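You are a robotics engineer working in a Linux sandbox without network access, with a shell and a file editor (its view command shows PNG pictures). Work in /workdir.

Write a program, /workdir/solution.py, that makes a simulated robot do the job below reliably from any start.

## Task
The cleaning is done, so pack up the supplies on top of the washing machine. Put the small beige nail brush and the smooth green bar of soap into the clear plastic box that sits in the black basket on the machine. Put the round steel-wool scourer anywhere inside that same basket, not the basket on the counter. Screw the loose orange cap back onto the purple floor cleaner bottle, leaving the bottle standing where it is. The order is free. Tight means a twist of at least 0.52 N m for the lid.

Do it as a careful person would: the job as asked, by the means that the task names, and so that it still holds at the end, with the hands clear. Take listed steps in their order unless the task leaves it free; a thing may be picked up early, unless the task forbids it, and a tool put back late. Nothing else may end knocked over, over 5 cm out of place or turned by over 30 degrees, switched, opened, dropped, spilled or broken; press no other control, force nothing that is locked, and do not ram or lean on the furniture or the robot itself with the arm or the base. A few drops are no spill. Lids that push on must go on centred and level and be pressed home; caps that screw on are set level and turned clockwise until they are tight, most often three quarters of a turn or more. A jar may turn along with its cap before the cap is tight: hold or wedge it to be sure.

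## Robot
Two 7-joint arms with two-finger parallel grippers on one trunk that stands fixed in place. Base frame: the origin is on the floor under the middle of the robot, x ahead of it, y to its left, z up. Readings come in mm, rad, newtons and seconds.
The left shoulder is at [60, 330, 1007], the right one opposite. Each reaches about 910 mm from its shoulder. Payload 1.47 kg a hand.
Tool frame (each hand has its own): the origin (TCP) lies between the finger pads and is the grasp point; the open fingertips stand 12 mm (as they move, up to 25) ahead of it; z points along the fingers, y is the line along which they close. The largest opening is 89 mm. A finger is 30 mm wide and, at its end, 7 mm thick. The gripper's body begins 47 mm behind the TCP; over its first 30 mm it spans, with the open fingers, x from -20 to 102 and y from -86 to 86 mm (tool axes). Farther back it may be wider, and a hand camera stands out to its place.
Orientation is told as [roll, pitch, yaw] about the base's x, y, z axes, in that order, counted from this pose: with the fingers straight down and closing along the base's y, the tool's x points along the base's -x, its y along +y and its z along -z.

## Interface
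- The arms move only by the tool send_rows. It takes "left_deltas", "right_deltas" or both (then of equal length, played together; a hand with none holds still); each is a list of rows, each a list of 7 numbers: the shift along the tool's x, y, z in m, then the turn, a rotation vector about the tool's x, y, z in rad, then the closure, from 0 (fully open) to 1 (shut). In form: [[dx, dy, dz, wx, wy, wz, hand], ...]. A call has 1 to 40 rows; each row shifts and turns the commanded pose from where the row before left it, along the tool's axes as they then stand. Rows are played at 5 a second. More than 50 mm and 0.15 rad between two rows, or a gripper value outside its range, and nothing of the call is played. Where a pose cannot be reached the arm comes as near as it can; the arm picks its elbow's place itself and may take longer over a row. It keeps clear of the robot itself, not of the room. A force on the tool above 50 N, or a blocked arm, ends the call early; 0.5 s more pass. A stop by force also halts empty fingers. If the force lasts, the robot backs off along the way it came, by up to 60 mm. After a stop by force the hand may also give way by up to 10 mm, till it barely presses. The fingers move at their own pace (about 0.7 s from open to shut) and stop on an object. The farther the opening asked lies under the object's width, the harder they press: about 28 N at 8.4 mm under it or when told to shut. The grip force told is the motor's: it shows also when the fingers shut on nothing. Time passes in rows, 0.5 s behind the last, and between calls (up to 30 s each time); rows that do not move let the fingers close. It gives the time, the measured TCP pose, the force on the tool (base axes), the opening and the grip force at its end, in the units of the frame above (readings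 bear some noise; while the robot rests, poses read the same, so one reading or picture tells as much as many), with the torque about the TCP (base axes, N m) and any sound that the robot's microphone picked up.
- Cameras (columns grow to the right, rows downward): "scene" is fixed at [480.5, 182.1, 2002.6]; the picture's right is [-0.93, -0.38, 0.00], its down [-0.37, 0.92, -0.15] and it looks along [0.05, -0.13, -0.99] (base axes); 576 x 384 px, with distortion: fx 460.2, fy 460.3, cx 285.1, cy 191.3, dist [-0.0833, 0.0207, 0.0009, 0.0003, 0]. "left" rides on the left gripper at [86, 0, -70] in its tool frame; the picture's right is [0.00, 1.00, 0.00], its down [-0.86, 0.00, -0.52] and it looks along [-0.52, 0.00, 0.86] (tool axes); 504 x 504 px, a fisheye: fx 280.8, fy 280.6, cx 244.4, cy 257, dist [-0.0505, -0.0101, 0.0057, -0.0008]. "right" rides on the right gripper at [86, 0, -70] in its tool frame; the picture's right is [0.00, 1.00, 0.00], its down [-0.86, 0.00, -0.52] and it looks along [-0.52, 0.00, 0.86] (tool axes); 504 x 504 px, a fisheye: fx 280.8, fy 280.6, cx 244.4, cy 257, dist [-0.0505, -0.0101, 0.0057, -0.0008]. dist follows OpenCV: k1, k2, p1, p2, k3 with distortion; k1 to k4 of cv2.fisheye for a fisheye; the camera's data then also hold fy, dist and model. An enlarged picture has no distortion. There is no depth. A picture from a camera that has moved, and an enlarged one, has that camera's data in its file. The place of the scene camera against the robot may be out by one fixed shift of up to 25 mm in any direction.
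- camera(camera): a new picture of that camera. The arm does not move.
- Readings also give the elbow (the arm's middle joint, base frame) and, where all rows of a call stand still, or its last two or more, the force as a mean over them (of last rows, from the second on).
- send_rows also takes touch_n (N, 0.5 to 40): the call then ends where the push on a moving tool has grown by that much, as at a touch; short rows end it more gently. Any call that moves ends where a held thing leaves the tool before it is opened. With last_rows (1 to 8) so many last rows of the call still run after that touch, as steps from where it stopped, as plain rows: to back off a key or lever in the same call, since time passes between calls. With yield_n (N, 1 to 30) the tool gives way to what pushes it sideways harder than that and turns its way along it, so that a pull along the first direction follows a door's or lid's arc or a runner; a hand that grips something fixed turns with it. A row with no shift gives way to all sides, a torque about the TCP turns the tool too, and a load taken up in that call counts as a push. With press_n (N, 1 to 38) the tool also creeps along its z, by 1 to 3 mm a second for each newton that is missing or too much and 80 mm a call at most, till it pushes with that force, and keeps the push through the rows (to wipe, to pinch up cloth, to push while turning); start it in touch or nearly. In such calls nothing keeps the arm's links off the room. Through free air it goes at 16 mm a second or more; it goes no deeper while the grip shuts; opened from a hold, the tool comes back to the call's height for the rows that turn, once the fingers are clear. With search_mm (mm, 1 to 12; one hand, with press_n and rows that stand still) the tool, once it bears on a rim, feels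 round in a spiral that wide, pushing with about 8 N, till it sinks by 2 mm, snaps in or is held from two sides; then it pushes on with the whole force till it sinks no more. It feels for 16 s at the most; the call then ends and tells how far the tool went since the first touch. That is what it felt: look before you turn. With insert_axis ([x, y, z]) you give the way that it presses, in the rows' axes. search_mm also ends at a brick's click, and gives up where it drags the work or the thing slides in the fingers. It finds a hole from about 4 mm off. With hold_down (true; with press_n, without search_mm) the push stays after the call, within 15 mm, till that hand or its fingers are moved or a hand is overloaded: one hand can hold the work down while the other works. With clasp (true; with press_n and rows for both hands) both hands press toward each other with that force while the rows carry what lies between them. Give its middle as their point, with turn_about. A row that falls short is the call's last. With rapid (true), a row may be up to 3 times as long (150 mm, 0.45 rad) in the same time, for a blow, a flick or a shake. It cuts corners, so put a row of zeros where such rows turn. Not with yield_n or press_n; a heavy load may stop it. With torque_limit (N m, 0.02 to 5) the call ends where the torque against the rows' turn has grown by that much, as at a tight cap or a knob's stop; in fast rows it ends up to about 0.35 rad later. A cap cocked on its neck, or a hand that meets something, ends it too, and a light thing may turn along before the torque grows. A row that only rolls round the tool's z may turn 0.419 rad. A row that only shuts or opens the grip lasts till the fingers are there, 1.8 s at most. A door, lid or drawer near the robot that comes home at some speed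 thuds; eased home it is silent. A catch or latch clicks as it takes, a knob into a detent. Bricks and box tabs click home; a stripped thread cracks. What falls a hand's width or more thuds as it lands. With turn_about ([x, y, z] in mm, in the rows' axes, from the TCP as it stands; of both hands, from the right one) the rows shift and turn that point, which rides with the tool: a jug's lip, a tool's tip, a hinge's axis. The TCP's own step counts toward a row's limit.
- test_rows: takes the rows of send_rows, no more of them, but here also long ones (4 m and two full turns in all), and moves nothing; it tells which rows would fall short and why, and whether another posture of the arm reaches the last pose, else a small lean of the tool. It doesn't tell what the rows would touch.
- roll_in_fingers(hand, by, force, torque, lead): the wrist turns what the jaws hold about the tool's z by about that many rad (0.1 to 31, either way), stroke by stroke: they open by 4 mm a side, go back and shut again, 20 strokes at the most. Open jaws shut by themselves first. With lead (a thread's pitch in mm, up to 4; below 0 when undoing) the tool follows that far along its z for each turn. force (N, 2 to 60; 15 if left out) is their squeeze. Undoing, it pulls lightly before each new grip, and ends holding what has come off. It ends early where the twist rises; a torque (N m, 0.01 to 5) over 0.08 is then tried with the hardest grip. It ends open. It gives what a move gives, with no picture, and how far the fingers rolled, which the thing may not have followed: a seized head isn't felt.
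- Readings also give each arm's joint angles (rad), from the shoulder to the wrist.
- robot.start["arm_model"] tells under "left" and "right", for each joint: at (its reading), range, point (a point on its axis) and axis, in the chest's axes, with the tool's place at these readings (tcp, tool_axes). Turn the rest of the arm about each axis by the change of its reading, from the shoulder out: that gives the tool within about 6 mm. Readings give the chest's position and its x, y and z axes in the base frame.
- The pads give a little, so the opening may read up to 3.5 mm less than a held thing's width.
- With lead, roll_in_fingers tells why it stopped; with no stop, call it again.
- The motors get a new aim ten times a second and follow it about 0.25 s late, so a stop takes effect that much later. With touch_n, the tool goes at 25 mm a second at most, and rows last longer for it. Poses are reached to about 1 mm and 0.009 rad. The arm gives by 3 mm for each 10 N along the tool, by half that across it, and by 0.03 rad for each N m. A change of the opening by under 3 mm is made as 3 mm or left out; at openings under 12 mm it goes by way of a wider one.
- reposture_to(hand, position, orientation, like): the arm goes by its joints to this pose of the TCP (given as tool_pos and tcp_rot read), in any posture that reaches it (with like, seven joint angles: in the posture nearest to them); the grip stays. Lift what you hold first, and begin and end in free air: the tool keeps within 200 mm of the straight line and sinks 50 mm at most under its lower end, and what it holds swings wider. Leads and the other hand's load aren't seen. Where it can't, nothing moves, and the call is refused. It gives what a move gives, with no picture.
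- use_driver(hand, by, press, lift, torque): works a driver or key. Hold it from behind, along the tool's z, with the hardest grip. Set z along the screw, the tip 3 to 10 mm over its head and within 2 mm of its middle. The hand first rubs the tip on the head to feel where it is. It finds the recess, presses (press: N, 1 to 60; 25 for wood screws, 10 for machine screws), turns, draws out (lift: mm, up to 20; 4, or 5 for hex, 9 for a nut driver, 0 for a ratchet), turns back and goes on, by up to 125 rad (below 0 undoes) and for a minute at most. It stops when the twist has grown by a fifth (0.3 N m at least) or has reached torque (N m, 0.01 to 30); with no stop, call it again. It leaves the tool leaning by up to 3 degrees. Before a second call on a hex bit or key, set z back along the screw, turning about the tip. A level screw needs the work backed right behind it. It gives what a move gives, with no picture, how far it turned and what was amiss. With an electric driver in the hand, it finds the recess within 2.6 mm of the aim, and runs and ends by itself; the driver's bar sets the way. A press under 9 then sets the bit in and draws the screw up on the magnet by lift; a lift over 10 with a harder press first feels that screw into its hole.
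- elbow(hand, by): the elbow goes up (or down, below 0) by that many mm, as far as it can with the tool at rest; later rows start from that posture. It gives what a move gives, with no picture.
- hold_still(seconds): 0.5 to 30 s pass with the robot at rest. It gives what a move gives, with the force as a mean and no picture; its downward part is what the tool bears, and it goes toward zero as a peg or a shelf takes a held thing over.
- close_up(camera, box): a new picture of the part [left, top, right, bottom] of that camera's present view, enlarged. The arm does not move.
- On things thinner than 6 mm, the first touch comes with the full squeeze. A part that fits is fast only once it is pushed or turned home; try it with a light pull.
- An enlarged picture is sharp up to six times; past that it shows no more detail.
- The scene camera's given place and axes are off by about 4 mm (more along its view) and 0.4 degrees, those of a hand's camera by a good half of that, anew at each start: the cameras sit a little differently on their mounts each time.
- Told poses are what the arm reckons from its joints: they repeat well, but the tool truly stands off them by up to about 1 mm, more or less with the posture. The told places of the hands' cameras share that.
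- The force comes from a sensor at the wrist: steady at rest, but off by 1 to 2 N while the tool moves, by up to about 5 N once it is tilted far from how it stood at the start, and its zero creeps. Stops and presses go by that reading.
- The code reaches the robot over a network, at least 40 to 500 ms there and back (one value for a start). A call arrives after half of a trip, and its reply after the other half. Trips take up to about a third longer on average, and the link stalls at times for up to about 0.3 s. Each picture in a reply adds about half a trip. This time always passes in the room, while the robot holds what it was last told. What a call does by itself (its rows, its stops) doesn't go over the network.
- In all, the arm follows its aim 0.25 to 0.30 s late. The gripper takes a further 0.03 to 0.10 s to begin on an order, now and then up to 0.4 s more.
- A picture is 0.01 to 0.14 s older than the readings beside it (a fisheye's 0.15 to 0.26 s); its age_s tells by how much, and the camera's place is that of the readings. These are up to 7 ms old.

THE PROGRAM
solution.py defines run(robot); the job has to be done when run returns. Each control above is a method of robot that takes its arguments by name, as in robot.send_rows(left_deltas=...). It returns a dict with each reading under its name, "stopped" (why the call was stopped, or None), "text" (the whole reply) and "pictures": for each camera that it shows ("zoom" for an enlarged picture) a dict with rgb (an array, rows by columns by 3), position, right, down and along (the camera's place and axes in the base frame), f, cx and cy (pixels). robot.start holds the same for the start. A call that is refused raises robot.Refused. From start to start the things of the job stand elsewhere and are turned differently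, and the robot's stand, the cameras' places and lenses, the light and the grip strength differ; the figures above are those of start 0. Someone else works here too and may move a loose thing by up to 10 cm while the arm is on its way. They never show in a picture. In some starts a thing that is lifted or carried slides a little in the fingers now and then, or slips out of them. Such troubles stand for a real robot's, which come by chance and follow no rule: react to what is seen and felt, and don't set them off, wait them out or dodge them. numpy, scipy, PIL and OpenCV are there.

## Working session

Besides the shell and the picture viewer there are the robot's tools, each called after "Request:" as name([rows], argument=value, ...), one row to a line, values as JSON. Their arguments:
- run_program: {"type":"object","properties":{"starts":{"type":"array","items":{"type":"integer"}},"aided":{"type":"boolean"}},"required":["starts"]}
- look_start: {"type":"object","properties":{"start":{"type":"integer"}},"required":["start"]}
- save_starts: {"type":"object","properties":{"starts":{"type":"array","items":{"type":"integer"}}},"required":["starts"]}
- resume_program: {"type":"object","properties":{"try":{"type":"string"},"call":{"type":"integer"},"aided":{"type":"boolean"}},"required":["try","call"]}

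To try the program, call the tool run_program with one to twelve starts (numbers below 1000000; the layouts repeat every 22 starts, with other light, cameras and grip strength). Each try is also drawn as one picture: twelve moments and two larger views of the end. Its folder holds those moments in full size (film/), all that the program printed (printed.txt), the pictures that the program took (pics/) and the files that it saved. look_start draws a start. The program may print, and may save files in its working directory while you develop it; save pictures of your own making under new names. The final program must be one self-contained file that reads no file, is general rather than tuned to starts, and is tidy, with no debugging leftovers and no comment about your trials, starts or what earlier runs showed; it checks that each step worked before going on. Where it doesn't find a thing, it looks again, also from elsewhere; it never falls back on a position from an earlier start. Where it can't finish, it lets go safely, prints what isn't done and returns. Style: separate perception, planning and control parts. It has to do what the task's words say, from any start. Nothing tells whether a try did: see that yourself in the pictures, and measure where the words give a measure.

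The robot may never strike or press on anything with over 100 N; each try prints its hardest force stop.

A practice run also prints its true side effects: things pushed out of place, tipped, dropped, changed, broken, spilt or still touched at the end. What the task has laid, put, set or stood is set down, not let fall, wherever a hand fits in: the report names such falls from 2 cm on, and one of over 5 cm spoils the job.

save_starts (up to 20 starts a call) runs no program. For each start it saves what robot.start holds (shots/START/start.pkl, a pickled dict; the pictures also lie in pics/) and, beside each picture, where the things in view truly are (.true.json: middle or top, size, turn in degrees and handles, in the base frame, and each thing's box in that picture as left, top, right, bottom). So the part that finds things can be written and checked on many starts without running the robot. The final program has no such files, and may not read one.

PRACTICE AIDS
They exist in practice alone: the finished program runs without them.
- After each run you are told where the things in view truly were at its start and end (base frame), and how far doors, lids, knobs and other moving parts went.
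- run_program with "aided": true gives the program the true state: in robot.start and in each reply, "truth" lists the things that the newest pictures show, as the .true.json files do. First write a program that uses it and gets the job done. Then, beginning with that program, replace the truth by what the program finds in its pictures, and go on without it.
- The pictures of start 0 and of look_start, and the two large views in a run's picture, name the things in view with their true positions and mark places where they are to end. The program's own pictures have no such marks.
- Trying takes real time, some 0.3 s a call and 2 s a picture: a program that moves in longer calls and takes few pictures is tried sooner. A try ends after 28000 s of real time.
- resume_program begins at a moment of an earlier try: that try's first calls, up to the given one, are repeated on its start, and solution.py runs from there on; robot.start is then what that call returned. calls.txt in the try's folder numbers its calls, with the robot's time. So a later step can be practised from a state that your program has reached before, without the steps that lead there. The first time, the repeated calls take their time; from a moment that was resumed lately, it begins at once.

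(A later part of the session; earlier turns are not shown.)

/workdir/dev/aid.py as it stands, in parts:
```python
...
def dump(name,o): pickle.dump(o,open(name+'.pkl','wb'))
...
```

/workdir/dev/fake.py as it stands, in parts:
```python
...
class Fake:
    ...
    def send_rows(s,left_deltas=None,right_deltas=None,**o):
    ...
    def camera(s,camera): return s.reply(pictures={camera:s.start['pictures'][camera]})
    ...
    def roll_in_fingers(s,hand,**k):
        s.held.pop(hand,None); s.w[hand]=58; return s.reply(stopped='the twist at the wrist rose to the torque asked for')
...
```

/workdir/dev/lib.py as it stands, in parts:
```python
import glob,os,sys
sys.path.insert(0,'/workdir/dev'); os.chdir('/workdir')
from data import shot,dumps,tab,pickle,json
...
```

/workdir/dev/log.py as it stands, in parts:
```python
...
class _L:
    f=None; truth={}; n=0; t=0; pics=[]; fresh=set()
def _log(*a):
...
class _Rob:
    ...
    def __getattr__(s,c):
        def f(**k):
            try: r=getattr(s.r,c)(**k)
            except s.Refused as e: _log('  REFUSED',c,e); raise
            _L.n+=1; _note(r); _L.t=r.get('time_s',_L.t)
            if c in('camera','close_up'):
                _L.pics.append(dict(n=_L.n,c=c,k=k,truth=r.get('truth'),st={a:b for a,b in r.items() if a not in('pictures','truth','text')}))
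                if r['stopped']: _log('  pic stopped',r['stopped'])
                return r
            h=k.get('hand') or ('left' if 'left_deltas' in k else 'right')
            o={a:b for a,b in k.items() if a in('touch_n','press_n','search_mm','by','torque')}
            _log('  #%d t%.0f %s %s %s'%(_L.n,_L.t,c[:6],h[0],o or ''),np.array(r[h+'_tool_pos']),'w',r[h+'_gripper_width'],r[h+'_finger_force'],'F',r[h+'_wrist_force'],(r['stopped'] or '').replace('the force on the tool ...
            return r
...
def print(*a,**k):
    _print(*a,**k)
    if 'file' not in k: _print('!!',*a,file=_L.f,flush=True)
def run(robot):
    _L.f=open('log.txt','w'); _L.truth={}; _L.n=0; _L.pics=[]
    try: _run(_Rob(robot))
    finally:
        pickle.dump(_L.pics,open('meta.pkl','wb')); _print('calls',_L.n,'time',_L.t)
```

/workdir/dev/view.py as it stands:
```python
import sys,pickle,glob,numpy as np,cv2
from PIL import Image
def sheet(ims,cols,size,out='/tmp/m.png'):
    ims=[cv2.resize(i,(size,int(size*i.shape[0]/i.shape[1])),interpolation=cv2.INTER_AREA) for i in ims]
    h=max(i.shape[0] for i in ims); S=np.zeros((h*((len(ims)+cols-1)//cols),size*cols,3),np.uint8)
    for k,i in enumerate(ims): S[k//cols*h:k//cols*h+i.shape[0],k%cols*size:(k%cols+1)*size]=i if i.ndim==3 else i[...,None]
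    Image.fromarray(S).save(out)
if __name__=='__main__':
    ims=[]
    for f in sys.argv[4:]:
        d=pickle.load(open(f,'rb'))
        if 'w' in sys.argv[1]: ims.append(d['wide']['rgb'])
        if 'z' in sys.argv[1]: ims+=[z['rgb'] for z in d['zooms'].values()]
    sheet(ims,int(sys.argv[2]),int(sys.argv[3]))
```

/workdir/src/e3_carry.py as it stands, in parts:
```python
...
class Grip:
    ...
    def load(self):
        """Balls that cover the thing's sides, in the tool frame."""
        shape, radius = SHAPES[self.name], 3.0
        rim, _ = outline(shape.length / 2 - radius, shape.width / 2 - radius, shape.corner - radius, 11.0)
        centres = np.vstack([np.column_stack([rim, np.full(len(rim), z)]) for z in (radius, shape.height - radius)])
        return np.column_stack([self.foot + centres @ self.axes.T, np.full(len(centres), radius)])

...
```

```bash
cd /workdir; cut -c1-190 runs/013_start100/log.txt | grep -v "^    fit_" | head -330
```

```text
    find box by scene #1 (757 186 19) err (-2 -1 1) tilt None z 858 
    find bottle by left #3 (448 209 -2) err (4 0 1) tilt 2 z 975 
    find soap by left #4 (495 -165 90) err (6 -4 -2) tilt 5 z 867 
    find brush by left #4 NOT FOUND 
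    find cap by left #5 (452 110 0) err (2 -0 0) tilt 0 z 862 
    find scourer by left #8 (455 14 0) err (3 1 0) tilt 0 z 867 
    find brush by right #10 (734 -158 90) err (-6 2 0) tilt 0 z 867 
SEEK ['box', 'bottle']
    find box by scene #11 (757 186 19) err (-2 -1 1) tilt None z 858 
    find bottle by scene #12 (448 209 -2) err (4 0 1) tilt 2 z 975 
SEEK ['bottle', 'cap']
    find bottle by scene #14 (448 209 -2) err (4 0 1) tilt 2 z 975 
    find cap by scene #15 (452 110 0) err (2 -0 0) tilt 0 z 862 
REST right
  #16 t11 repost r  [ 194.8 -563.6 1290.5] w 88.8 0.0 F [0.3, -0.2, 0.0] 
PICK left cap 20
  #17 t14 repost l  [455.6 104.1 987.6] w 88.8 0.1 F [-0.5, 0.4, 0.4] 
    find cap by left #19 (450 110 0) err (-0 -0 0) tilt 0 z 862 
    find bottle by left #20 (448 209 -2) err (4 0 1) tilt 2 z 975 
  #21 t16 send_r l  [455.3 103.7 987.7] w 66.8 0.0 F [-0.5, 0.5, 0.3] 
  #22 t17 send_r l  [453.9 104.1 933.2] w 66.8 0.0 F [0.1, -0.1, 0.1] 
    find cap by left #24 (450 111 0) err (-0 1 0) tilt 0 z 862 
    find bottle by left #25 (448 209 -2) err (4 0 1) tilt 2 z 975 
  #26 t19 send_r l  [452.4 104.3 933.2] w 66.8 0.1 F [-0.5, -0.1, -0.2] 
  #27 t21 send_r l {'touch_n': 3} [453.1 104.8 881.8] w 66.8 0.1 F [-0.4, 0.1, -0.1] 
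  #28 t23 send_r l  [453.4 104.5 882.2] w 39.2 28.0 F [-0.2, 0.3, -0.3] 
  #29 t25 send_r l  [455.  104.  988.2] w 39.2 27.7 F [-0.3, 0.0, -0.8] 
HOLD_BOTTLE left
REST right
  #30 t29 repost l  [ 423.5  -30.7 1174. ] w 39.2 28.2 F [-0.2, -0.6, -1.3] 
  #31 t31 repost l  [ 452.1  203.6 1169.2] w 39.2 28.3 F [0.1, -0.1, -0.3] 
    find bottle by left #33 (442 210 1) err (-2 1 4) tilt 2 z 975 
  #34 t34 repost r  [ 431.  -360.7 1204.7] w 88.8 0.0 F [0.0, -0.4, -0.1] 
  #35 t36 repost r  [ 295.3   63.9 1127.4] w 88.8 0.0 F [-0.5, 0.9, 0.7] 
  #36 t37 repost r  [ 355.3  212.9 1006.1] w 88.8 0.0 F [-0.1, 1.5, 0.3] 
    find bottle by left #38 (441 211 1) err (-3 2 4) tilt 2 z 975 
    check_bottle (444 208 -1) err (-0 -1 2) tilt 2 z 975 
  #41 t39 send_r r  [ 355.6  212.7 1006. ] w 84.0 0.1 F [-0.3, 1.2, 0.6] 
  #42 t43 send_r r {'touch_n': 3} [427.6 208.7 984.9] w 84.0 0.0 F [-0.6, 1.2, 0.6] 
  #43 t44 send_r r  [427.6 208.6 984.8] w 68.0 0.0 F [-0.3, 1.2, 0.6] 
  #44 t45 send_r r  [427.3 208.8 985. ] w 60.4 27.8 F [-1.2, 1.9, 0.8] 
SEAT_CAP left
    check_grip cap change [-2.7 -0.  -4. ] -2.1 shift 0.0 err [-3.  -0.2 -2. ] tilt 0 
    mouth [ 439.6  209.1 1086.6] 
  #48 t47 send_r l  [ 442.9  202.6 1134.8] w 39.2 27.7 F [-0.1, 0.4, 0.2] 
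  #49 t50 send_r l {'touch_n': 3} [ 443.7  203.2 1111.7] w 39.2 27.8 F [1.3, 0.8, 0.9] stopped in row 11 (left hand): TOUCH
  #50 t51 send_r l  [ 442.3  203.4 1111.8] w 58.0 0.0 F [-0.1, 0.7, -0.2] 
  #51 t53 send_r l  [ 440.8  209.4 1109.5] w 58.0 0.1 F [-0.3, -0.3, -0.5] 
TIGHTEN_CAP left
  #52 t60 roll_i l {'by': 9.0, 'torque': 0.7} [ 444.8  207.2 1107.4] w 39.2 27.3 F [0.3, -0.2, -0.1] the arm was blocked (forearm on something outside) fingers rolled: 2.426 strokes: 2
  #53 t83 roll_i l {'by': 9.0, 'torque': 0.6} [ 443.   208.1 1106.9] w 58.0 0.0 F [-0.1, 0.0, 0.2] the twist at the wrist rose to the torque asked for fingers rolled: 1.466 strokes: 3
  #54 t84 send_r l  [ 443.1  208.2 1106.9] w 58.0 0.1 F [-0.2, 0.1, 0.1] 
  #55 t86 send_r l  [ 443.1  208.2 1161.7] w 58.0 0.1 F [0.2, 0.2, -0.2] 
  #56 t87 send_r l  [ 443.1  208.2 1161.6] w 88.8 0.0 F [-0.1, 0.2, -0.3] 
  #57 t89 send_r r  [426.3 209.4 983.4] w 84.0 0.1 F [-0.4, 1.4, 0.3] 
  #58 t91 send_r r  [ 355.6  212.8 1006.5] w 84.0 0.0 F [-0.6, 1.4, 0.3] 
  #59 t93 send_r r  [ 355.8  212.3 1006.2] w 88.8 0.1 F [-0.6, 1.1, 0.2] 
    sees_cap_on True {'name': 'lid', 'centre': [442.0, 208.0, 1090.0], 'size': [40.0, 40.0, 24.0], 'yaw': 85.0, 'tilt': 0, 'foot_top_z': [1078.0, 1102.0]} 
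SEEK ['box', 'soap']
    find box by scene #62 (757 186 19) err (-2 -1 1) tilt None z 858 
    find soap by scene #63 (495 -165 90) err (6 -4 -2) tilt 5 z 867 
    plan_grip soap left -10 1.1s
REST right
  #64 t98 repost r  [ 212.   238.2 1207.2] w 88.8 0.0 F [0.0, 0.8, 0.4] 
  #65 t100 repost r  [ 420.4  -60.  1355.1] w 88.8 0.1 F [-0.4, 0.9, 0.2] 
  #66 t101 repost r  [ 336.3 -313.7 1441.9] w 88.8 0.1 F [-0.6, 0.6, 0.2] 
  #67 t104 repost r  [ 195.3 -563.4 1289.7] w 88.8 0.1 F [0.5, -0.3, -0.1] 
PICK left soap -10
  #68 t107 repost l  [ 494.6 -163.3  984.6] w 88.8 0.0 F [0.7, 0.1, 0.1] 
    find soap by left #70 (488 -156 92) err (-1 5 -0) tilt 5 z 867 
    find bottle by left #70 NOT FOUND 
  #71 t108 send_r l  [ 494.8 -162.9  984.7] w 84.8 0.0 F [0.6, 0.3, -0.1] 
  #72 t110 send_r l  [ 487.3 -153.7  929.5] w 84.8 0.0 F [0.0, -0.4, -0.1] 
    find soap by left #74 (488 -157 92) err (-1 4 -0) tilt 5 z 867 
    find bottle by left #74 NOT FOUND 
  #75 t111 send_r l  [ 488.5 -154.6  929.5] w 84.8 0.0 F [0.3, 0.3, -0.3] 
  #76 t114 send_r l {'touch_n': 3} [ 488.  -154.3  879.8] w 84.8 0.1 F [0.3, 0.0, -0.3] 
  #77 t115 send_r l  [ 488.  -154.4  880.5] w 54.4 24.9 F [0.3, -0.4, 0.8] 
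  #78 t118 send_r l  [ 495.1 -162.5  983.6] w 54.4 24.2 F [0.4, -0.2, -1.5] 
PLACE left 
  #79 t119 repost l  [ 658.9 -103.3 1082.6] w 53.6 22.8 F [0.4, -0.3, -1.2] 
  #80 t120 repost l  [ 696.8  183.5 1062.2] w 53.6 23.4 F [-0.1, 0.2, -0.4] 
    check_grip soap change [ 0.3  0.  -3.2] -6.2 shift -0.2 err [-3.   0.1 -1.7] tilt 7 
    find box by left #81 (759 194 19) err (-0 7 1) tilt None z 858 
  #82 t123 send_r l  [720.7 186.1 952.7] w 53.6 22.8 F [0.2, 0.4, 0.2] 
    check_grip soap change [-0.8  0.   3.5] -2.2 shift -0.5 err [-2.7  0.3 -2. ] tilt 13 
    find box by left #83 (759 191 18) err (0 4 0) tilt None z 858 
  #84 t126 send_r l  [ 697.3  183.5 1062.3] w 53.6 22.4 F [-0.1, 0.0, -1.0] 
  #85 t128 repost l  [ 769.2  210.1 1062.2] w 53.6 23.2 F [0.4, -0.4, -1.3] 
    check_grip soap change [-0.3 -0.   0.2] -0.4 shift -0.0 err [-2.9 -0.  -1.7] tilt 10 
    find box by left #86 (757 190 19) err (-2 3 1) tilt None z 858 
  #87 t131 send_r l  [792.1 205.2 955.8] w 53.6 22.4 F [0.3, -0.1, -0.8] 
    check_grip soap change [-0.5  0.   0.5] -0.5 shift -0.3 err [-3.7  0.2 -1.1] tilt 5 
    find box by left #88 (757 190 19) err (-2 3 1) tilt None z 858 
  #89 t132 send_r l  [791.1 204.5 956.7] w 53.6 22.6 F [-0.1, -0.1, -0.9] 
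  #90 t137 send_r l {'touch_n': 3} [792.4 205.2 890.4] w 53.6 22.8 F [0.2, -0.1, 0.4] stopped in row 25 (left hand): TOUCH
  #91 t139 send_r l  [792.3 205.1 890.3] w 62.8 0.0 F [-0.2, 0.0, -0.4] 
  #92 t143 send_r l  [ 769.   211.3 1062.1] w 62.8 0.0 F [-0.7, -0.1, -0.1] 
  #93 t144 send_r l  [ 769.1  211.  1062.4] w 88.8 0.1 F [-0.2, -0.1, -0.1] 
SEEK ['soap'] ['left', 'scene']
    find soap by left #95 (798 202 139) err (-3 2 1) tilt 0 z 873 
SEEK ['box', 'brush']
    find box by scene #96 (757 190 19) err (-2 3 1) tilt None z 858 
    find brush by scene #97 (734 -158 90) err (-6 2 0) tilt 0 z 867 
    plan_grip brush left None 
    plan_grip brush right None 
    plan_grip brush right 0 1.4s
REST left
  #98 t150 repost l  [ 328.8  330.6 1290.7] w 88.8 0.0 F [-0.7, 0.0, 0.2] 
PICK right brush 0
  #99 t153 repost r  [ 594.6 -199.2 1236.8] w 88.8 0.1 F [0.2, 0.6, 0.1] 
  #100 t155 repost r  [ 729.1 -158.2  991.8] w 88.8 0.0 F [0.6, -0.2, -0.4] 
    find brush by right #102 (740 -160 90) err (0 0 0) tilt 0 z 867 
    find bottle by right #102 NOT FOUND 
  #103 t156 send_r r  [ 729.8 -158.1  991.6] w 64.0 0.0 F [0.0, 0.3, -0.3] 
  #104 t158 send_r r  [ 735.7 -159.7  938.1] w 64.0 0.1 F [0.2, -0.2, 0.2] 
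    find brush by right #106 (740 -161 90) err (-0 -1 0) tilt 0 z 867 
    find bottle by right #106 NOT FOUND 
  #107 t160 send_r r  [ 735.6 -160.1  937.1] w 64.0 0.1 F [0.1, 0.3, -0.3] 
  #108 t162 send_r r {'touch_n': 3} [ 735.6 -160.9  885.8] w 64.0 0.1 F [0.2, -0.2, -0.2] 
  #109 t164 send_r r  [ 735.6 -161.2  886. ] w 36.8 27.6 F [-0.2, 0.1, 0.5] 
  #110 t166 send_r r  [ 729.1 -158.3  991.6] w 36.8 28.2 F [0.1, 0.2, -1.0] 
PLACE right 
  #111 t168 repost r  [615.5 -69.7 992. ] w 36.8 27.7 F [0.3, -0.5, -0.2] 
    check_grip brush change [ 3.  -0.   2.4] -0.9 shift 0.8 err [0.8 0.7 1. ] tilt 7 
  #113 t170 send_r r  [617.8 -71.2 936.4] w 36.8 28.2 F [-0.1, -0.1, -0.9] 
    check_grip brush change [ 0.   0.  -0.7] 0.8 shift 0.9 err [1.6 0.7 1.8] tilt 7 
  #115 t171 send_r r  [618.7 -70.6 937. ] w 36.8 28.0 F [0.0, -0.1, -0.7] 
  #116 t175 send_r r {'touch_n': 3} [618.6 -70.7 890.2] w 36.8 27.9 F [0.5, -0.3, 0.1] stopped in row 18 (right hand): TOUCH
  #117 t176 send_r r  [618.5 -70.6 890.1] w 42.4 0.0 F [0.3, -0.1, -0.3] 
  #118 t179 send_r r  [614.4 -69.7 992.3] w 42.4 0.0 F [-0.2, 0.2, -0.3] 
  #119 t180 send_r r  [614.5 -69.7 992.4] w 88.8 0.0 F [0.0, 0.1, 0.0] 
SEEK ['brush'] ['right', 'scene']
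    find brush by right #121 (616 -70 -29) err (-1 2 1) tilt 4 z 870 
    plan_grip brush left -10 1.1s
REST right
  #122 t185 repost r  [ 459.5 -161.3 1274.9] w 88.8 0.1 F [0.3, 0.1, -0.1] 
  #123 t188 repost r  [ 194.4 -563.5 1290.3] w 88.8 0.1 F [0.1, -0.5, -0.6] 
PICK left brush -10
  #124 t190 repost l  [ 421.3  -62.4 1221.3] w 88.8 0.0 F [-0.1, -0.3, 0.3] 
  #125 t191 repost l  [614.  -68.9 992.9] w 88.8 0.0 F [-0.5, 0.4, 1.0] 
    find brush by left #127 (613 -69 -29) err (-4 3 1) tilt 4 z 870 
    find bottle by left #127 NOT FOUND 
  #128 t193 send_r l  [613.6 -69.4 992.3] w 63.6 0.0 F [0.0, 0.3, 0.1] 
  #129 t194 send_r l  [611.3 -67.4 937.5] w 63.6 0.1 F [0.2, 0.6, 0.2] 
    find brush by left #131 (614 -69 -29) err (-3 3 1) tilt 4 z 870 
    find bottle by left #131 NOT FOUND 
  #132 t196 send_r l  [611.  -67.5 937.5] w 63.6 0.0 F [0.2, 0.3, 0.0] 
  #133 t198 send_r l {'touch_n': 3} [611.2 -67.4 886.7] w 63.6 0.1 F [0.4, 0.4, -0.2] 
  #134 t200 send_r l  [611.3 -67.5 887. ] w 36.0 27.9 F [0.1, 0.4, 0.0] 
  #135 t202 send_r l  [612.4 -68.8 974.1] w 23.6 0.0 F [0.0, 0.5, -0.4] stopped in row 9 (left hand): the held thing left the tool
!! Trouble: stopped in row 9 (left hand): the held thing left the tool; the commanded pose is now the measured one
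RECOVER
  #136 t204 hold_s r  [ 194.7 -563.6 1290. ] w 88.8 0.1 F [0.2, 0.1, -0.3] 
  #137 t206 send_r l  [612.4 -68.7 973.9] w 63.6 0.0 F [-0.2, 0.3, -0.2] 
  #138 t207 send_r l  [614.  -68.2 992.9] w 63.6 0.0 F [-0.3, 0.1, 0.1] 
  #139 t208 send_r l  [613.9 -68.4 992.9] w 88.8 0.1 F [-0.2, -0.1, 0.1] 
SEEK ['box', 'brush']
    find box by scene #140 (757 190 19) err (-2 3 1) tilt None z 858 
    find brush by scene #141 NOT FOUND 
    find brush by left #143 (699 -27 127) err (-2 0 -1) tilt 180 z 867 
    plan_grip brush left 0 
REST right
PICK left brush 0
  #144 t211 repost l  [667.2 -21.7 993.3] w 88.8 0.1 F [-0.7, 0.1, 0.0] 
    find brush by left #146 (700 -27 127) err (-1 -0 -1) tilt 180 z 867 
    find bottle by left #146 NOT FOUND 
  #147 t212 send_r l  [ 669.5  -20.  1002.8] w 45.2 4.0 F [0.7, 2.2, 9.4] 
  #148 t215 send_r l  [686.2 -37.3 930.2] w 44.0 0.3 F [0.0, 0.0, 0.6] 
    find brush by left #151 NOT FOUND 
    find bottle by left #151 NOT FOUND 
!! Trouble: the brush is no longer there
RECOVER
  #152 t217 hold_s r  [ 194.7 -563.6 1290. ] w 88.8 0.0 F [0.3, -0.1, -0.1] 
  #153 t219 send_r l  [685.9 -37.5 929.3] w 44.0 0.2 F [-0.3, 0.0, 0.8] 
  #154 t221 send_r l  [667.2 -21.  994.1] w 44.4 1.4 F [0.1, 0.3, 3.0] 
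  #155 t222 send_r l  [666.9 -21.1 993. ] w 88.4 0.1 F [-0.4, -0.5, -0.3] 
SEEK ['box', 'brush']
    find box by scene #156 (800 78 -13) err (-3 1 0) tilt None z 858 
    find brush by scene #158 NOT FOUND 
    find brush by left #160 (700 -29 127) err (-1 -2 -1) tilt 180 z 867 
    plan_grip brush left None 
    plan_grip brush right None 
    plan_grip brush right None 
    plan_grip brush left None 
!! Trouble: neither hand can take the brush
RECOVER
  #161 t225 hold_s r  [ 194.7 -563.6 1290. ] w 88.8 0.1 F [0.2, 0.1, -0.4] 
SEEK ['box', 'brush']
    find box by scene #162 (800 78 -13) err (-3 1 0) tilt None z 858 
    find brush by scene #164 NOT FOUND 
    find brush by left #166 (700 -30 127) err (-1 -3 -1) tilt 180 z 867 
    plan_grip brush left None 
    plan_grip brush right None 
    plan_grip brush right None 
    plan_grip brush left None 
!! Trouble: neither hand can take the brush
RECOVER
  #167 t227 hold_s r  [ 194.7 -563.6 1290. ] w 88.8 0.1 F [0.2, 0.2, -0.2] 
SEEK ['box', 'brush']
    find box by scene #168 (800 78 -13) err (-3 1 0) tilt None z 858 
    find brush by scene #170 NOT FOUND 
    find brush by left #172 (700 -29 127) err (-1 -2 -1) tilt 180 z 867 
    plan_grip brush left None 
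    plan_grip brush right None 
    plan_grip brush right None 
    plan_grip brush left None 
!! Trouble: neither hand can take the brush
SEEK ['box', 'scourer']
    find box by scene #173 (800 78 -13) err (-3 1 0) tilt None z 858 
    find scourer by scene #186 NOT FOUND 1.3s
    find scourer by left #200 NOT FOUND 1.3s
    find scourer by right #202 (446 10 0) err (-6 -3 0) tilt 0 z 867 
    plan_grip scourer left -30 1.9s
REST right
PICK left scourer -30
  #203 t239 repost l  [ 586.5 -160.7 1275.3] w 88.4 0.0 F [0.4, 0.1, -0.6] 
  #204 t242 repost l  [445.3   3.8 983.1] w 88.8 0.1 F [-0.6, 0.5, 0.4] 
    find scourer by left #206 (453 11 0) err (1 -2 0) tilt 0 z 867 
    find bottle by left #206 NOT FOUND 
  #207 t243 send_r l  [445.5   3.7 983.3] w 88.8 0.0 F [-0.6, 0.8, 0.3] 
  #208 t245 send_r l  [453.7   5.  928.7] w 88.4 0.1 F [-0.8, 0.2, 0.1] 
    find scourer by left #210 (453 10 0) err (1 -3 0) tilt 0 z 867 
    find bottle by left #210 NOT FOUND 
  #211 t246 send_r l  [452.6   2.9 928.6] w 88.4 0.1 F [-0.8, 0.7, 0.1] 
  #212 t249 send_r l {'touch_n': 3} [452.3   2.9 877.3] w 88.4 0.0 F [-0.6, 0.6, 0.4] 
  #213 t250 send_r l  [452.4   3.  877.7] w 76.8 0.9 F [-0.3, 0.8, 2.0] 
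  #214 t252 send_r l  [452.6   2.6 883.1] w 48.8 11.6 F [-0.3, 0.5, -0.5] 
  #215 t254 send_r l  [445.2   4.5 982.6] w 47.6 11.0 F [-0.7, 0.9, -0.7] 
PLACE left 
  #216 t256 repost l  [ 657.3 -153.9 1129.5] w 47.6 11.3 F [0.2, 0.5, -0.7] 
  REFUSED reposture_to it found no way there; nothing moved
!! Trouble: reposture_to was refused: it found no way there; nothing moved
RECOVER
  #217 t258 hold_s r  [ 194.8 -563.6 1290. ] w 88.8 0.0 F [0.2, -0.2, -0.1] 
PLACE left 
  #218 t260 repost l  [584.4 -98.1 983.6] w 47.2 10.9 F [0.0, 0.3, -0.3] 
    check_grip scourer change [0. 0. 0.] 0.0 shift -0.3 err [-3.7  0.3 -7.7] tilt 3 
  #220 t262 send_r l  [585.5 -97.3 928. ] w 47.2 10.4 F [0.1, 0.7, -0.8] 
    check_grip scourer change [0. 0. 0.] 0.0 shift -0.3 err [-3.5  0.4 -8. ] tilt 3 
  #222 t262 send_r l  [585.1 -98.3 928.3] w 47.2 11.3 F [0.0, 1.1, -0.7] 
  #223 t266 send_r l {'touch_n': 3} [585.  -98.3 890. ] w 47.2 11.1 F [-0.2, 0.2, 1.1] stopped in row 15 (left hand): TOUCH
  #224 t268 send_r l  [584.9 -98.2 889.7] w 80.4 0.1 F [-0.2, 0.4, 0.2] 
  #225 t271 send_r l  [583.4 -98.2 984.5] w 80.4 0.1 F [0.3, 0.6, 0.4] 
  #226 t272 send_r l  [583.4 -98.3 983.7] w 88.8 0.1 F [-0.3, 0.2, 0.1] 
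SEEK ['box', 'scourer']
    find box by scene #227 (800 78 -13) err (-3 1 0) tilt None z 858 
    find scourer by scene #228 (591 -95 -149) err (-6 -3 0) tilt 7 z 871 
    plan_grip scourer left -30 1.7s
REST right
PICK left scourer -30
  #229 t275 repost l  [584.9 -98.  983.8] w 88.8 0.0 F [-0.5, 0.3, -0.2] 
    find scourer by left #231 (594 -93 -149) err (-3 -1 0) tilt 7 z 871 
    find bottle by left #231 NOT FOUND 
  #232 t276 send_r l  [584.8 -98.1 983.9] w 88.8 0.0 F [-0.4, 0.2, -0.2] 
  #233 t278 send_r l  [589.3 -95.4 927.4] w 88.8 0.1 F [-0.7, 0.2, -0.1] 
    find scourer by left #235 (595 -94 -149) err (-2 -2 0) tilt 7 z 871 
    find bottle by left #235 NOT FOUND 
  #236 t279 send_r l  [589.1 -97.8 928.3] w 88.8 0.0 F [-0.4, 0.0, -0.3] 
  #237 t282 send_r l {'touch_n': 3} [589.4 -97.1 877.9] w 88.8 0.0 F [-0.5, 0.3, -0.5] 
  #238 t283 send_r l  [589.5 -97.2 878.3] w 76.0 0.0 F [-0.2, 0.3, -0.3] 
  #239 t285 send_r l  [589.7 -97.5 884.1] w 48.4 18.7 F [-0.2, 0.4, 0.0] 
  #240 t287 send_r l  [584.5 -97.9 984.2] w 47.2 11.0 F [-0.2, 0.7, -0.7] 
PLACE left 
  #241 t289 repost l  [ 695.8 -153.5 1080.5] w 47.2 11.1 F [0.0, 0.1, -0.4] 
  #242 t291 repost l  [ 794.8   81.5 1090.2] w 47.2 10.6 F [-0.1, -1.1, 0.0] 
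    check_grip scourer change [0. 0. 0.] 0.0 shift -0.3 err [-3.6  0.5 -5.1] tilt 3 
    find box by left #243 (800 80 -13) err (-3 3 -0) tilt None z 858 
  #244 t294 send_r l  [818.4  76.4 985.4] w 47.2 10.4 F [0.3, -0.1, 0.1] 
    check_grip scourer change [0. 0. 0.] 0.0 shift -0.3 err [-3.4 -0.7 -5. ] tilt 7 
    find box by left #245 (800 79 -13) err (-3 2 0) tilt None z 858 
  #246 t295 send_r l  [817.1  74.8 982.9] w 47.2 10.2 F [-0.1, -0.2, -1.0] 
  #247 t300 send_r l {'touch_n': 3} [819.7  74.1 921.5] w 47.2 10.4 F [0.3, -0.1, 0.6] stopped in row 24 (left hand): TOUCH
  #248 t302 send_r l  [819.   73.9 920.6] w 79.6 0.1 F [0.0, 0.2, -1.3] 
  #249 t306 send_r l  [ 796.2   82.4 1091.3] w 80.4 0.1 F [0.6, -0.1, -0.4] 
  #250 t307 send_r l  [ 796.    82.5 1091.6] w 88.4 0.1 F [0.3, 0.0, -0.4] 
SEEK ['scourer'] ['left', 'scene']
    find scourer by left #252 (822 80 167) err (-5 3 0) tilt 0 z 905 
REST left
  #253 t310 repost l  [ 330.7  329.6 1289.1] w 88.4 0.2 F [0.2, 0.3, 0.0] 
REST right
!! Not done: the nail brush is not in the box
```

View /workdir/runs/013_start100/film.png

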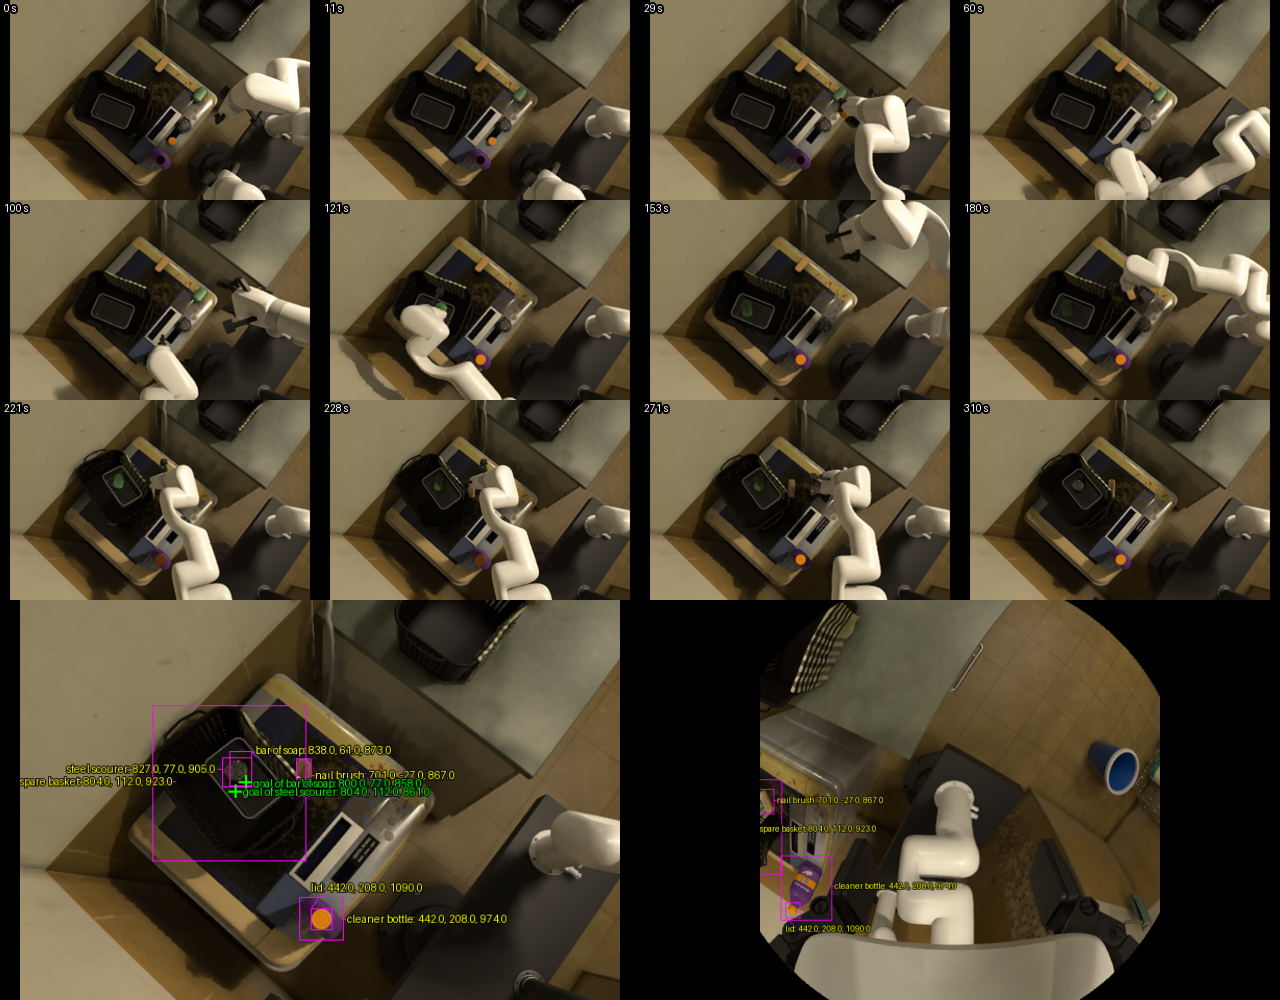

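```bash
cd /workdir && ls runs/013_start100/pics | head -12; cat > dev/pics.py <<'E'
"""pics.py run cols size n1 n2 ... : sheet of the pictures taken at these calls"""
import sys,glob,numpy as np,cv2; sys.path.insert(0,'/workdir/dev')
from PIL import Image
from view import sheet
run=glob.glob('/workdir/runs/*'+sys.argv[1])[-1]; ims=[]
for n in sys.argv[4:]:
    for f in sorted(glob.glob(f'{run}/pics/{int(n):03d}_*.png')):
        I=np.array(Image.open(f).convert('RGB')); I=np.uint8(255*(I/255.)**.7); cv2.putText(I,n,(5,25),0,.8,(0,255,255),2); ims.append(I)
sheet(ims,int(sys.argv[2]),int(sys.argv[3]))
E
python3 - <<'E'
import pickle,numpy as np
M=pickle.load(open('/workdir/runs/013_start100/meta.pkl','rb'))
for m in M:
    if m['n'] in (45,60): print(m['n'],m['st']['left_joint angles'],m['st']['left_elbow'],m['st']['right_joint angles'],m['st']['left_tcp_rot'],m['st'].get("left joints allow a turn about the tool's z of"))
print([ (m['n'],m['c'][:2],m['k']['camera']) for m in M if 138<m['n']<162])
E
sed -n 44,56p runs/013_start100/calls.txt; ls runs/013_start100/film
```

```text
000_left.json
000_left.png
000_right.json
000_right.png
000_scene.json
000_scene.png
001_scene.json
001_scene.png
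002_left.json
002_left.png
003_zoom.json
003_zoom.png
44 45.2 s send_rows
45 45.3 s camera
46 45.4 s close_up
47 45.6 s close_up
48 47.1 s send_rows
49 49.9 s send_rows
50 51.3 s send_rows
51 52.7 s send_rows
52 60.0 s roll_in_fingers
53 83.0 s roll_in_fingers
54 84.4 s send_rows
55 86.0 s send_rows
56 87.4 s send_rows
00_0s.png
01_11s.png
02_29s.png
03_60s.png
04_100s.png
05_121s.png
06_153s.png
07_180s.png
08_221s.png
09_228s.png
10_271s.png
11_310s.pngTraceback (most recent call last):
  File "<stdin>", line 4, in <module>
KeyError: 'left_joint angles'
```

```bash
cd /workdir && python3 - <<'E'
import pickle,numpy as np
M=pickle.load(open('/workdir/runs/013_start100/meta.pkl','rb'))
print(M[30]['st'].keys())
print([ (i+1,m['n'],m['c'][:2],m['k']['camera']) for i,m in enumerate(M) if 138<m['n']<162])
E
ls runs/013_start100/pics/*.png | wc -l; ls runs/013_start100/pics/*.png | tail -3; cat runs/013_start100/pics/002_left.json
```

```text
dict_keys(['stopped', 'taken'])
[(59, 140, 'ca', 'scene'), (60, 141, 'cl', 'scene'), (61, 142, 'ca', 'left'), (62, 143, 'cl', 'left'), (63, 145, 'ca', 'left'), (64, 146, 'cl', 'left'), (65, 149, 'ca', 'left'), (66, 150, 'cl', 'left'), (67, 151, 'cl', 'left'), (68, 156, 'ca', 'scene'), (69, 157, 'cl', 'scene'), (70, 158, 'cl', 'scene'), (71, 159, 'ca', 'left'), (72, 160, 'cl', 'left')]
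131
runs/013_start100/pics/273_left.png
runs/013_start100/pics/280_left.png
runs/013_start100/pics/281_zoom.png
{"position": [193.5, 157.6, 1368.2], "right": [-0.0005, 1.0, -0.0005], "down": [0.8568, 0.0007, 0.5156], "along": [0.5156, -0.0002, -0.8568], "f": 280.8, "cx": 244.4, "cy": 257.0, "fy": 280.6, "dist": [-0.0505, -0.0101, 0.0057, -0.0008], "model": "fisheye", "age_s": 0.235}
```

View /workdir/runs/013_start100/film/03_60s.png

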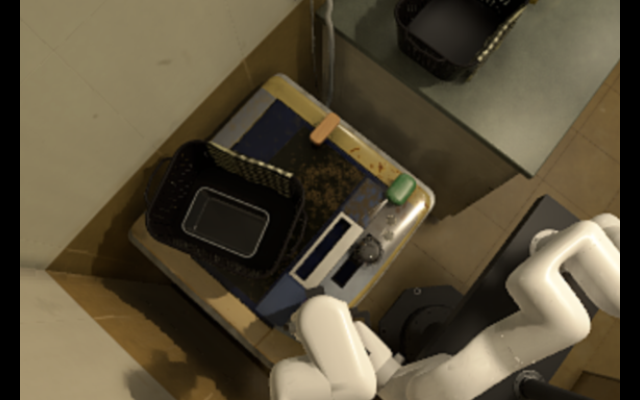

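```bash
cd /workdir && python3 - <<'E'
def sub(f,a,b):
    s=open(f).read(); assert s.count(a)==1,(f,a,s.count(a)); open(f,'w').write(s.replace(a,b))
sub('dev/log.py',"st={a:b for a,b in r.items() if a not in('pictures','truth','text')}))","st=_L.st))")
sub('dev/log.py',"            h=k.get('hand') or","            _L.st={a:b for a,b in r.items() if a not in('pictures','truth')}; _L.moves.append(dict(n=_L.n,c=c,k=k,st=_L.st))\n            h=k.get('hand') or")
sub('dev/log.py',"fresh=set()","st=None; moves=[]")
sub('dev/log.py',"_L.pics=[]\n    try","_L.pics=[]; _L.moves=[]; _L.st={a:b for a,b in robot.start.items() if a not in('pictures','truth')}\n    try")
sub('dev/log.py',"pickle.dump(_L.pics,open('meta.pkl','wb'));","pickle.dump(_L.pics,open('meta.pkl','wb')); pickle.dump(_L.moves,open('moves.pkl','wb'));")
E
cat > dev/pics.py <<'E'
"""pics.py run cols size n1 n2 ... : sheet of the pictures taken at these calls"""
import sys,glob,json,pickle,numpy as np,cv2; sys.path.insert(0,'/workdir/dev')
from PIL import Image
from view import sheet
def pictures(run):
    """call number -> meta with a loader"""
    run=sorted(glob.glob('/workdir/runs/*'+run))[-1]; M=pickle.load(open(run+'/meta.pkl','rb'))
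    fs=sorted((f for f in glob.glob(run+'/pics/*.png') if '/000_' not in f),key=lambda f:int(f.split('/')[-1].split('_')[0]))
    assert len(fs)==len(M),(len(fs),len(M))
    for m,f in zip(M,fs): m['file']=f
    return {m['n']:m for m in M}
def load(f):
    f=f['file'] if isinstance(f,dict) else f
    return dict(json.load(open(f[:-3]+'json')),rgb=np.array(Image.open(f).convert('RGB')))
if __name__=='__main__':
    P=pictures(sys.argv[1]); ims=[]
    for n in sys.argv[4:]:
        I=np.uint8(255*(load(P[int(n)])['rgb']/255.)**.7); cv2.putText(I,n,(5,25),0,.8,(0,255,255),2); ims.append(I)
    sheet(ims,int(sys.argv[2]),int(sys.argv[3]))
E
python3 dev/pics.py 013_start100 3 500 141 142 145 146 149 159
cat > solution.py <<'E'
def run(robot):
    def show(r): print({k:v for k,v in r.items() if k.startswith('left') or k in('stopped','right_joint angles','fingers rolled')})
    show(robot.start)
    r=robot.roll_in_fingers(hand='left',by=9.0,force=20,torque=.7,lead=3.0); show(r)
    robot.camera(camera='right'); robot.camera(camera='left')
E
```

```text
(no output)
```

View /tmp/m.png

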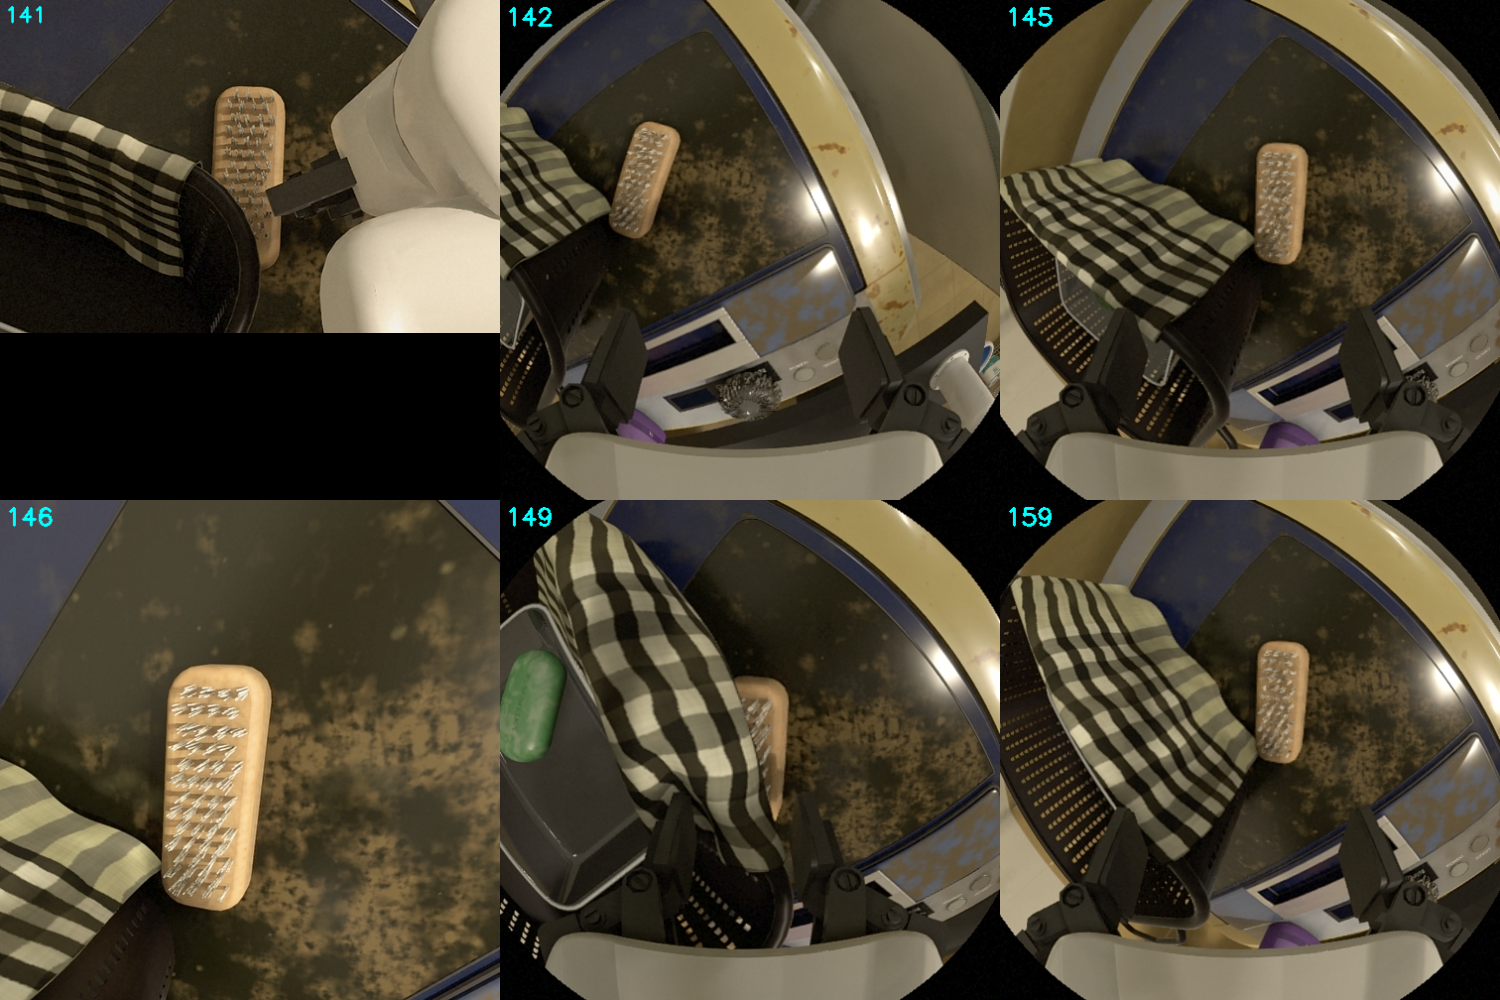

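Request:
resume_program(try="013_start100", call=51, aided=true)

```text
start 100: the program ran to its end; ended at 60 s after 3 calls; force stops 0; side effects: floor cleaner is still touched; floor cleaner/cap is still touched; picture: runs/014_start100/film.png
truly, at the start (base frame, mm): nail brush middle [740.0, -160.0, 867.0], turned 90.0 degrees; clear box top [759.0, 187.0, 858.0], turned 18.0 degrees; bar of soap middle [489.0, -161.0, 867.0], turned 92.0 degrees; steel scourer middle [452.0, 13.0, 867.0], turned 109.0 degrees; spare basket middle [765.0, 164.0, 923.0], turned 18.0 degrees; cleaner bottle middle [444.0, 209.0, 975.0], turned -3.0 degrees; washer power button middle [438.0, -52.0, 850.0], slid to -0.0 (shut 0.0, open 2.0); washer start button middle [457.0, -87.0, 850.0], slid to -0.0 (shut 0.0, open 2.0); lid middle [450.0, 110.0, 862.0], turned 0.0 degrees
truly, at the end (base frame, mm): nail brush middle [740.0, -160.0, 867.0], turned 90.0 degrees; clear box top [759.0, 187.0, 858.0], turned 18.0 degrees; bar of soap middle [489.0, -161.0, 867.0], turned 92.0 degrees; steel scourer middle [452.0, 13.0, 867.0], turned 109.0 degrees; spare basket middle [765.0, 164.0, 923.0], turned 18.0 degrees; cleaner bottle middle [443.0, 208.0, 974.0], turned -3.0 degrees; lid middle [443.0, 209.0, 1091.0], turned -164.0 degrees; washer power button middle [438.0, -52.0, 850.0], slid to -0.0 (shut 0.0, open 2.0); washer start button middle [457.0, -87.0, 850.0], slid to -0.0 (shut 0.0, open 2.0); washing machine lid middle [702.0, 79.0, 843.0], turned to -0.0 degrees (shut 0.0, open 98.0); clear plastic box middle [759.0, 187.0, 887.0], turned 18.0 degrees; spare checked cloth middle [793.0, 45.0, 933.0], its own corners [[695.0, 9.0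, 861.0], [885.0, 72.0, 859.0], [881.0, 95.0, 894.0], [686.0, 38.0, 895.0]], 16% lying open
truly, parts that move: washer power button slides from 0 (shut) to 2 (open) mm: -0 at the start, -0 to -0 on the way, -0 at the end; washer start button slides from 0 (shut) to 2 (open) mm: -0 at the start, -0 to -0 on the way, -0 at the end; washing machine lid turns from 0 (shut) to 98 (open) degrees: -0 at the start, -0 to -0 on the way, -0 at the end
{'stopped': None, 'left_tool_pos': [440.9, 209.3, 1109.7], 'left_tcp_rot': [0.005, -0.003, 2.093], 'left_wrist_force': [-0.3, -0.3, -0.5], 'left_ft_torque': [0.06, -0.04, 0.0], 'left_gripper_width': 58.0, 'left_finger_force': 0.1, 'left_joint angles': [0.731, -0.271, -0.356, 1.892, -0.093, 1.511, -0.656], 'left_elbow': [49.1, 363.9, 1302.0], 'right_joint angles': [1.258, 0.487, 0.037, 1.747, -1.524, 1.215, -0.949], "left joints allow a turn about the tool's z of": [3.316, -3.84]}
{'stopped': 'the arm was blocked (forearm on something outside); the commanded pose is now the measured one', 'left_tool_pos': [444.7, 207.1, 1107.6], 'left_tcp_rot': [0.011, 0.004, -0.63], 'left_wrist_force': [0.3, -0.2, -0.1], 'left_ft_torque': [0.0, -0.06, 0.0], 'left_gripper_width': 39.2, 'left_finger_force': 27.5, 'left_joint angles': [1.573, -0.515, -0.941, 1.873, -0.419, 1.592, -3.082], 'left_elbow': [103.0, 446.9, 1276.9], 'right_joint angles': [1.26, 0.49, 0.038, 1.74, -1.517, 1.222, -0.963], 'fingers rolled': 2.426}
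```

```bash
cd /workdir && python3 -c "
import pickle; s=pickle.load(open('shots/0/start.pkl','rb')); print(s['arm_model']['left']['range'],s['arm_model']['left']['axis'][6],s['arm_model']['right']['axis'][6])"
cat > solution.py <<'E'
def run(robot):
    def show(r): print(r['time_s'],r['left_joint angles'],r['left_tcp_rot'][2],r['left_tool_pos'],r['left_gripper_width'],r.get('fingers rolled'),r.get('strokes'),r['stopped'],r["left joints allow a turn about the tool's z of"])
    def back(a):
        n=int(abs(a)/.3)+1; c=1-58/88.8; show(robot.send_rows(left_deltas=[[0,0,0,0,0,-a/n,c]]*n))
    back(.65)
    r=robot.roll_in_fingers(hand='left',by=1.2,force=20,torque=.7,lead=3.0); show(r)
    back(-r['left_joint angles'][6]+2.0)
    r=robot.roll_in_fingers(hand='left',by=2.2,force=20,torque=.7,lead=3.0); show(r)
    back(-r['left_joint angles'][6]+2.0)
    r=robot.roll_in_fingers(hand='left',by=2.2,force=20,torque=.7,lead=3.0); show(r); print(r['text'])
E
```

```text
[[-3.05433, 3.05433], [-2.02458, 2.05949], [-3.05433, 3.05433], [-0.05236, 3.15905], [-3.05433, 3.05433], [-1.65806, 3.10669], [-3.05433, 3.05433]] [-0.0006, -0.0001, 1.0] [-0.0003, -0.0002, -1.0]
```

Request:
resume_program(try="013_start100", call=51, aided=true)

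```text
start 100: the program crashed; ended at 61 s after 2 calls; force stops 0; side effects: floor cleaner is still touched; picture: runs/015_start100/film.png
truly, at the start (base frame, mm): nail brush middle [740.0, -160.0, 867.0], turned 90.0 degrees; clear box top [759.0, 187.0, 858.0], turned 18.0 degrees; bar of soap middle [489.0, -161.0, 867.0], turned 92.0 degrees; steel scourer middle [452.0, 13.0, 867.0], turned 109.0 degrees; spare basket middle [765.0, 164.0, 923.0], turned 18.0 degrees; cleaner bottle middle [444.0, 209.0, 975.0], turned -3.0 degrees; washer power button middle [438.0, -52.0, 850.0], slid to -0.0 (shut 0.0, open 2.0); washer start button middle [457.0, -87.0, 850.0], slid to -0.0 (shut 0.0, open 2.0); lid middle [450.0, 110.0, 862.0], turned 0.0 degrees
truly, at the end (base frame, mm): nail brush middle [740.0, -160.0, 867.0], turned 90.0 degrees; clear box top [759.0, 187.0, 858.0], turned 18.0 degrees; bar of soap middle [489.0, -161.0, 867.0], turned 92.0 degrees; steel scourer middle [452.0, 13.0, 867.0], turned 109.0 degrees; spare basket middle [765.0, 164.0, 923.0], turned 18.0 degrees; cleaner bottle middle [444.0, 208.0, 974.0], turned -3.0 degrees; lid middle [443.0, 207.0, 1092.0], turned -76.0 degrees; washer power button middle [438.0, -52.0, 850.0], slid to -0.0 (shut 0.0, open 2.0); washer start button middle [457.0, -87.0, 850.0], slid to -0.0 (shut 0.0, open 2.0); washing machine lid middle [702.0, 79.0, 843.0], turned to -0.0 degrees (shut 0.0, open 98.0); clear plastic box middle [759.0, 187.0, 887.0], turned 18.0 degrees; spare checked cloth middle [793.0, 45.0, 933.0], its own corners [[695.0, 9.0, 861.0], [885.0, 72.0, 859.0], [881.0, 95.0, 894.0], [686.0, 38.0, 895.0]], 16% lying open
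truly, parts that move: washer power button slides from 0 (shut) to 2 (open) mm: -0 at the start, -0 to -0 on the way, -0 at the end; washer start button slides from 0 (shut) to 2 (open) mm: -0 at the start, -0 to -0 on the way, -0 at the end; washing machine lid turns from 0 (shut) to 98 (open) degrees: -0 at the start, -0 to -0 on the way, -0 at the end
54.0 [0.637, -0.265, -0.276, 1.895, -0.073, 1.504, -0.023] 2.744 [440.9, 208.8, 1109.6] 58.0 None None None [3.142, -3.142]
Traceback (most recent call last):
  File "solution.py", line 6, in run
    r=robot.roll_in_fingers(hand='left',by=1.2,force=20,torque=.7,lead=3.0); show(r)
                                                                             ~~~~^^^
  File "solution.py", line 2, in show
    def show(r): print(r['time_s'],r['left_joint angles'],r['left_tcp_rot'][2],r['left_tool_pos'],r['left_gripper_width'],r.get('fingers rolled'),r.get('strokes'),r['stopped'],r["left joints allow a turn about the tool's z of"])
                                                                                                                                                                                ~^^^^^^^^^^^^^^^^^^^^^^^^^^^^^^^^^^^^^^^^^^^^^^^^^^
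KeyError: "left joints allow a turn about the tool's z of"
```

```bash
cd /workdir && sed -i "s/,r\[\"left joints allow a turn about the tool's z of\"\])/)/" solution.py
```

```text
(no output)
```

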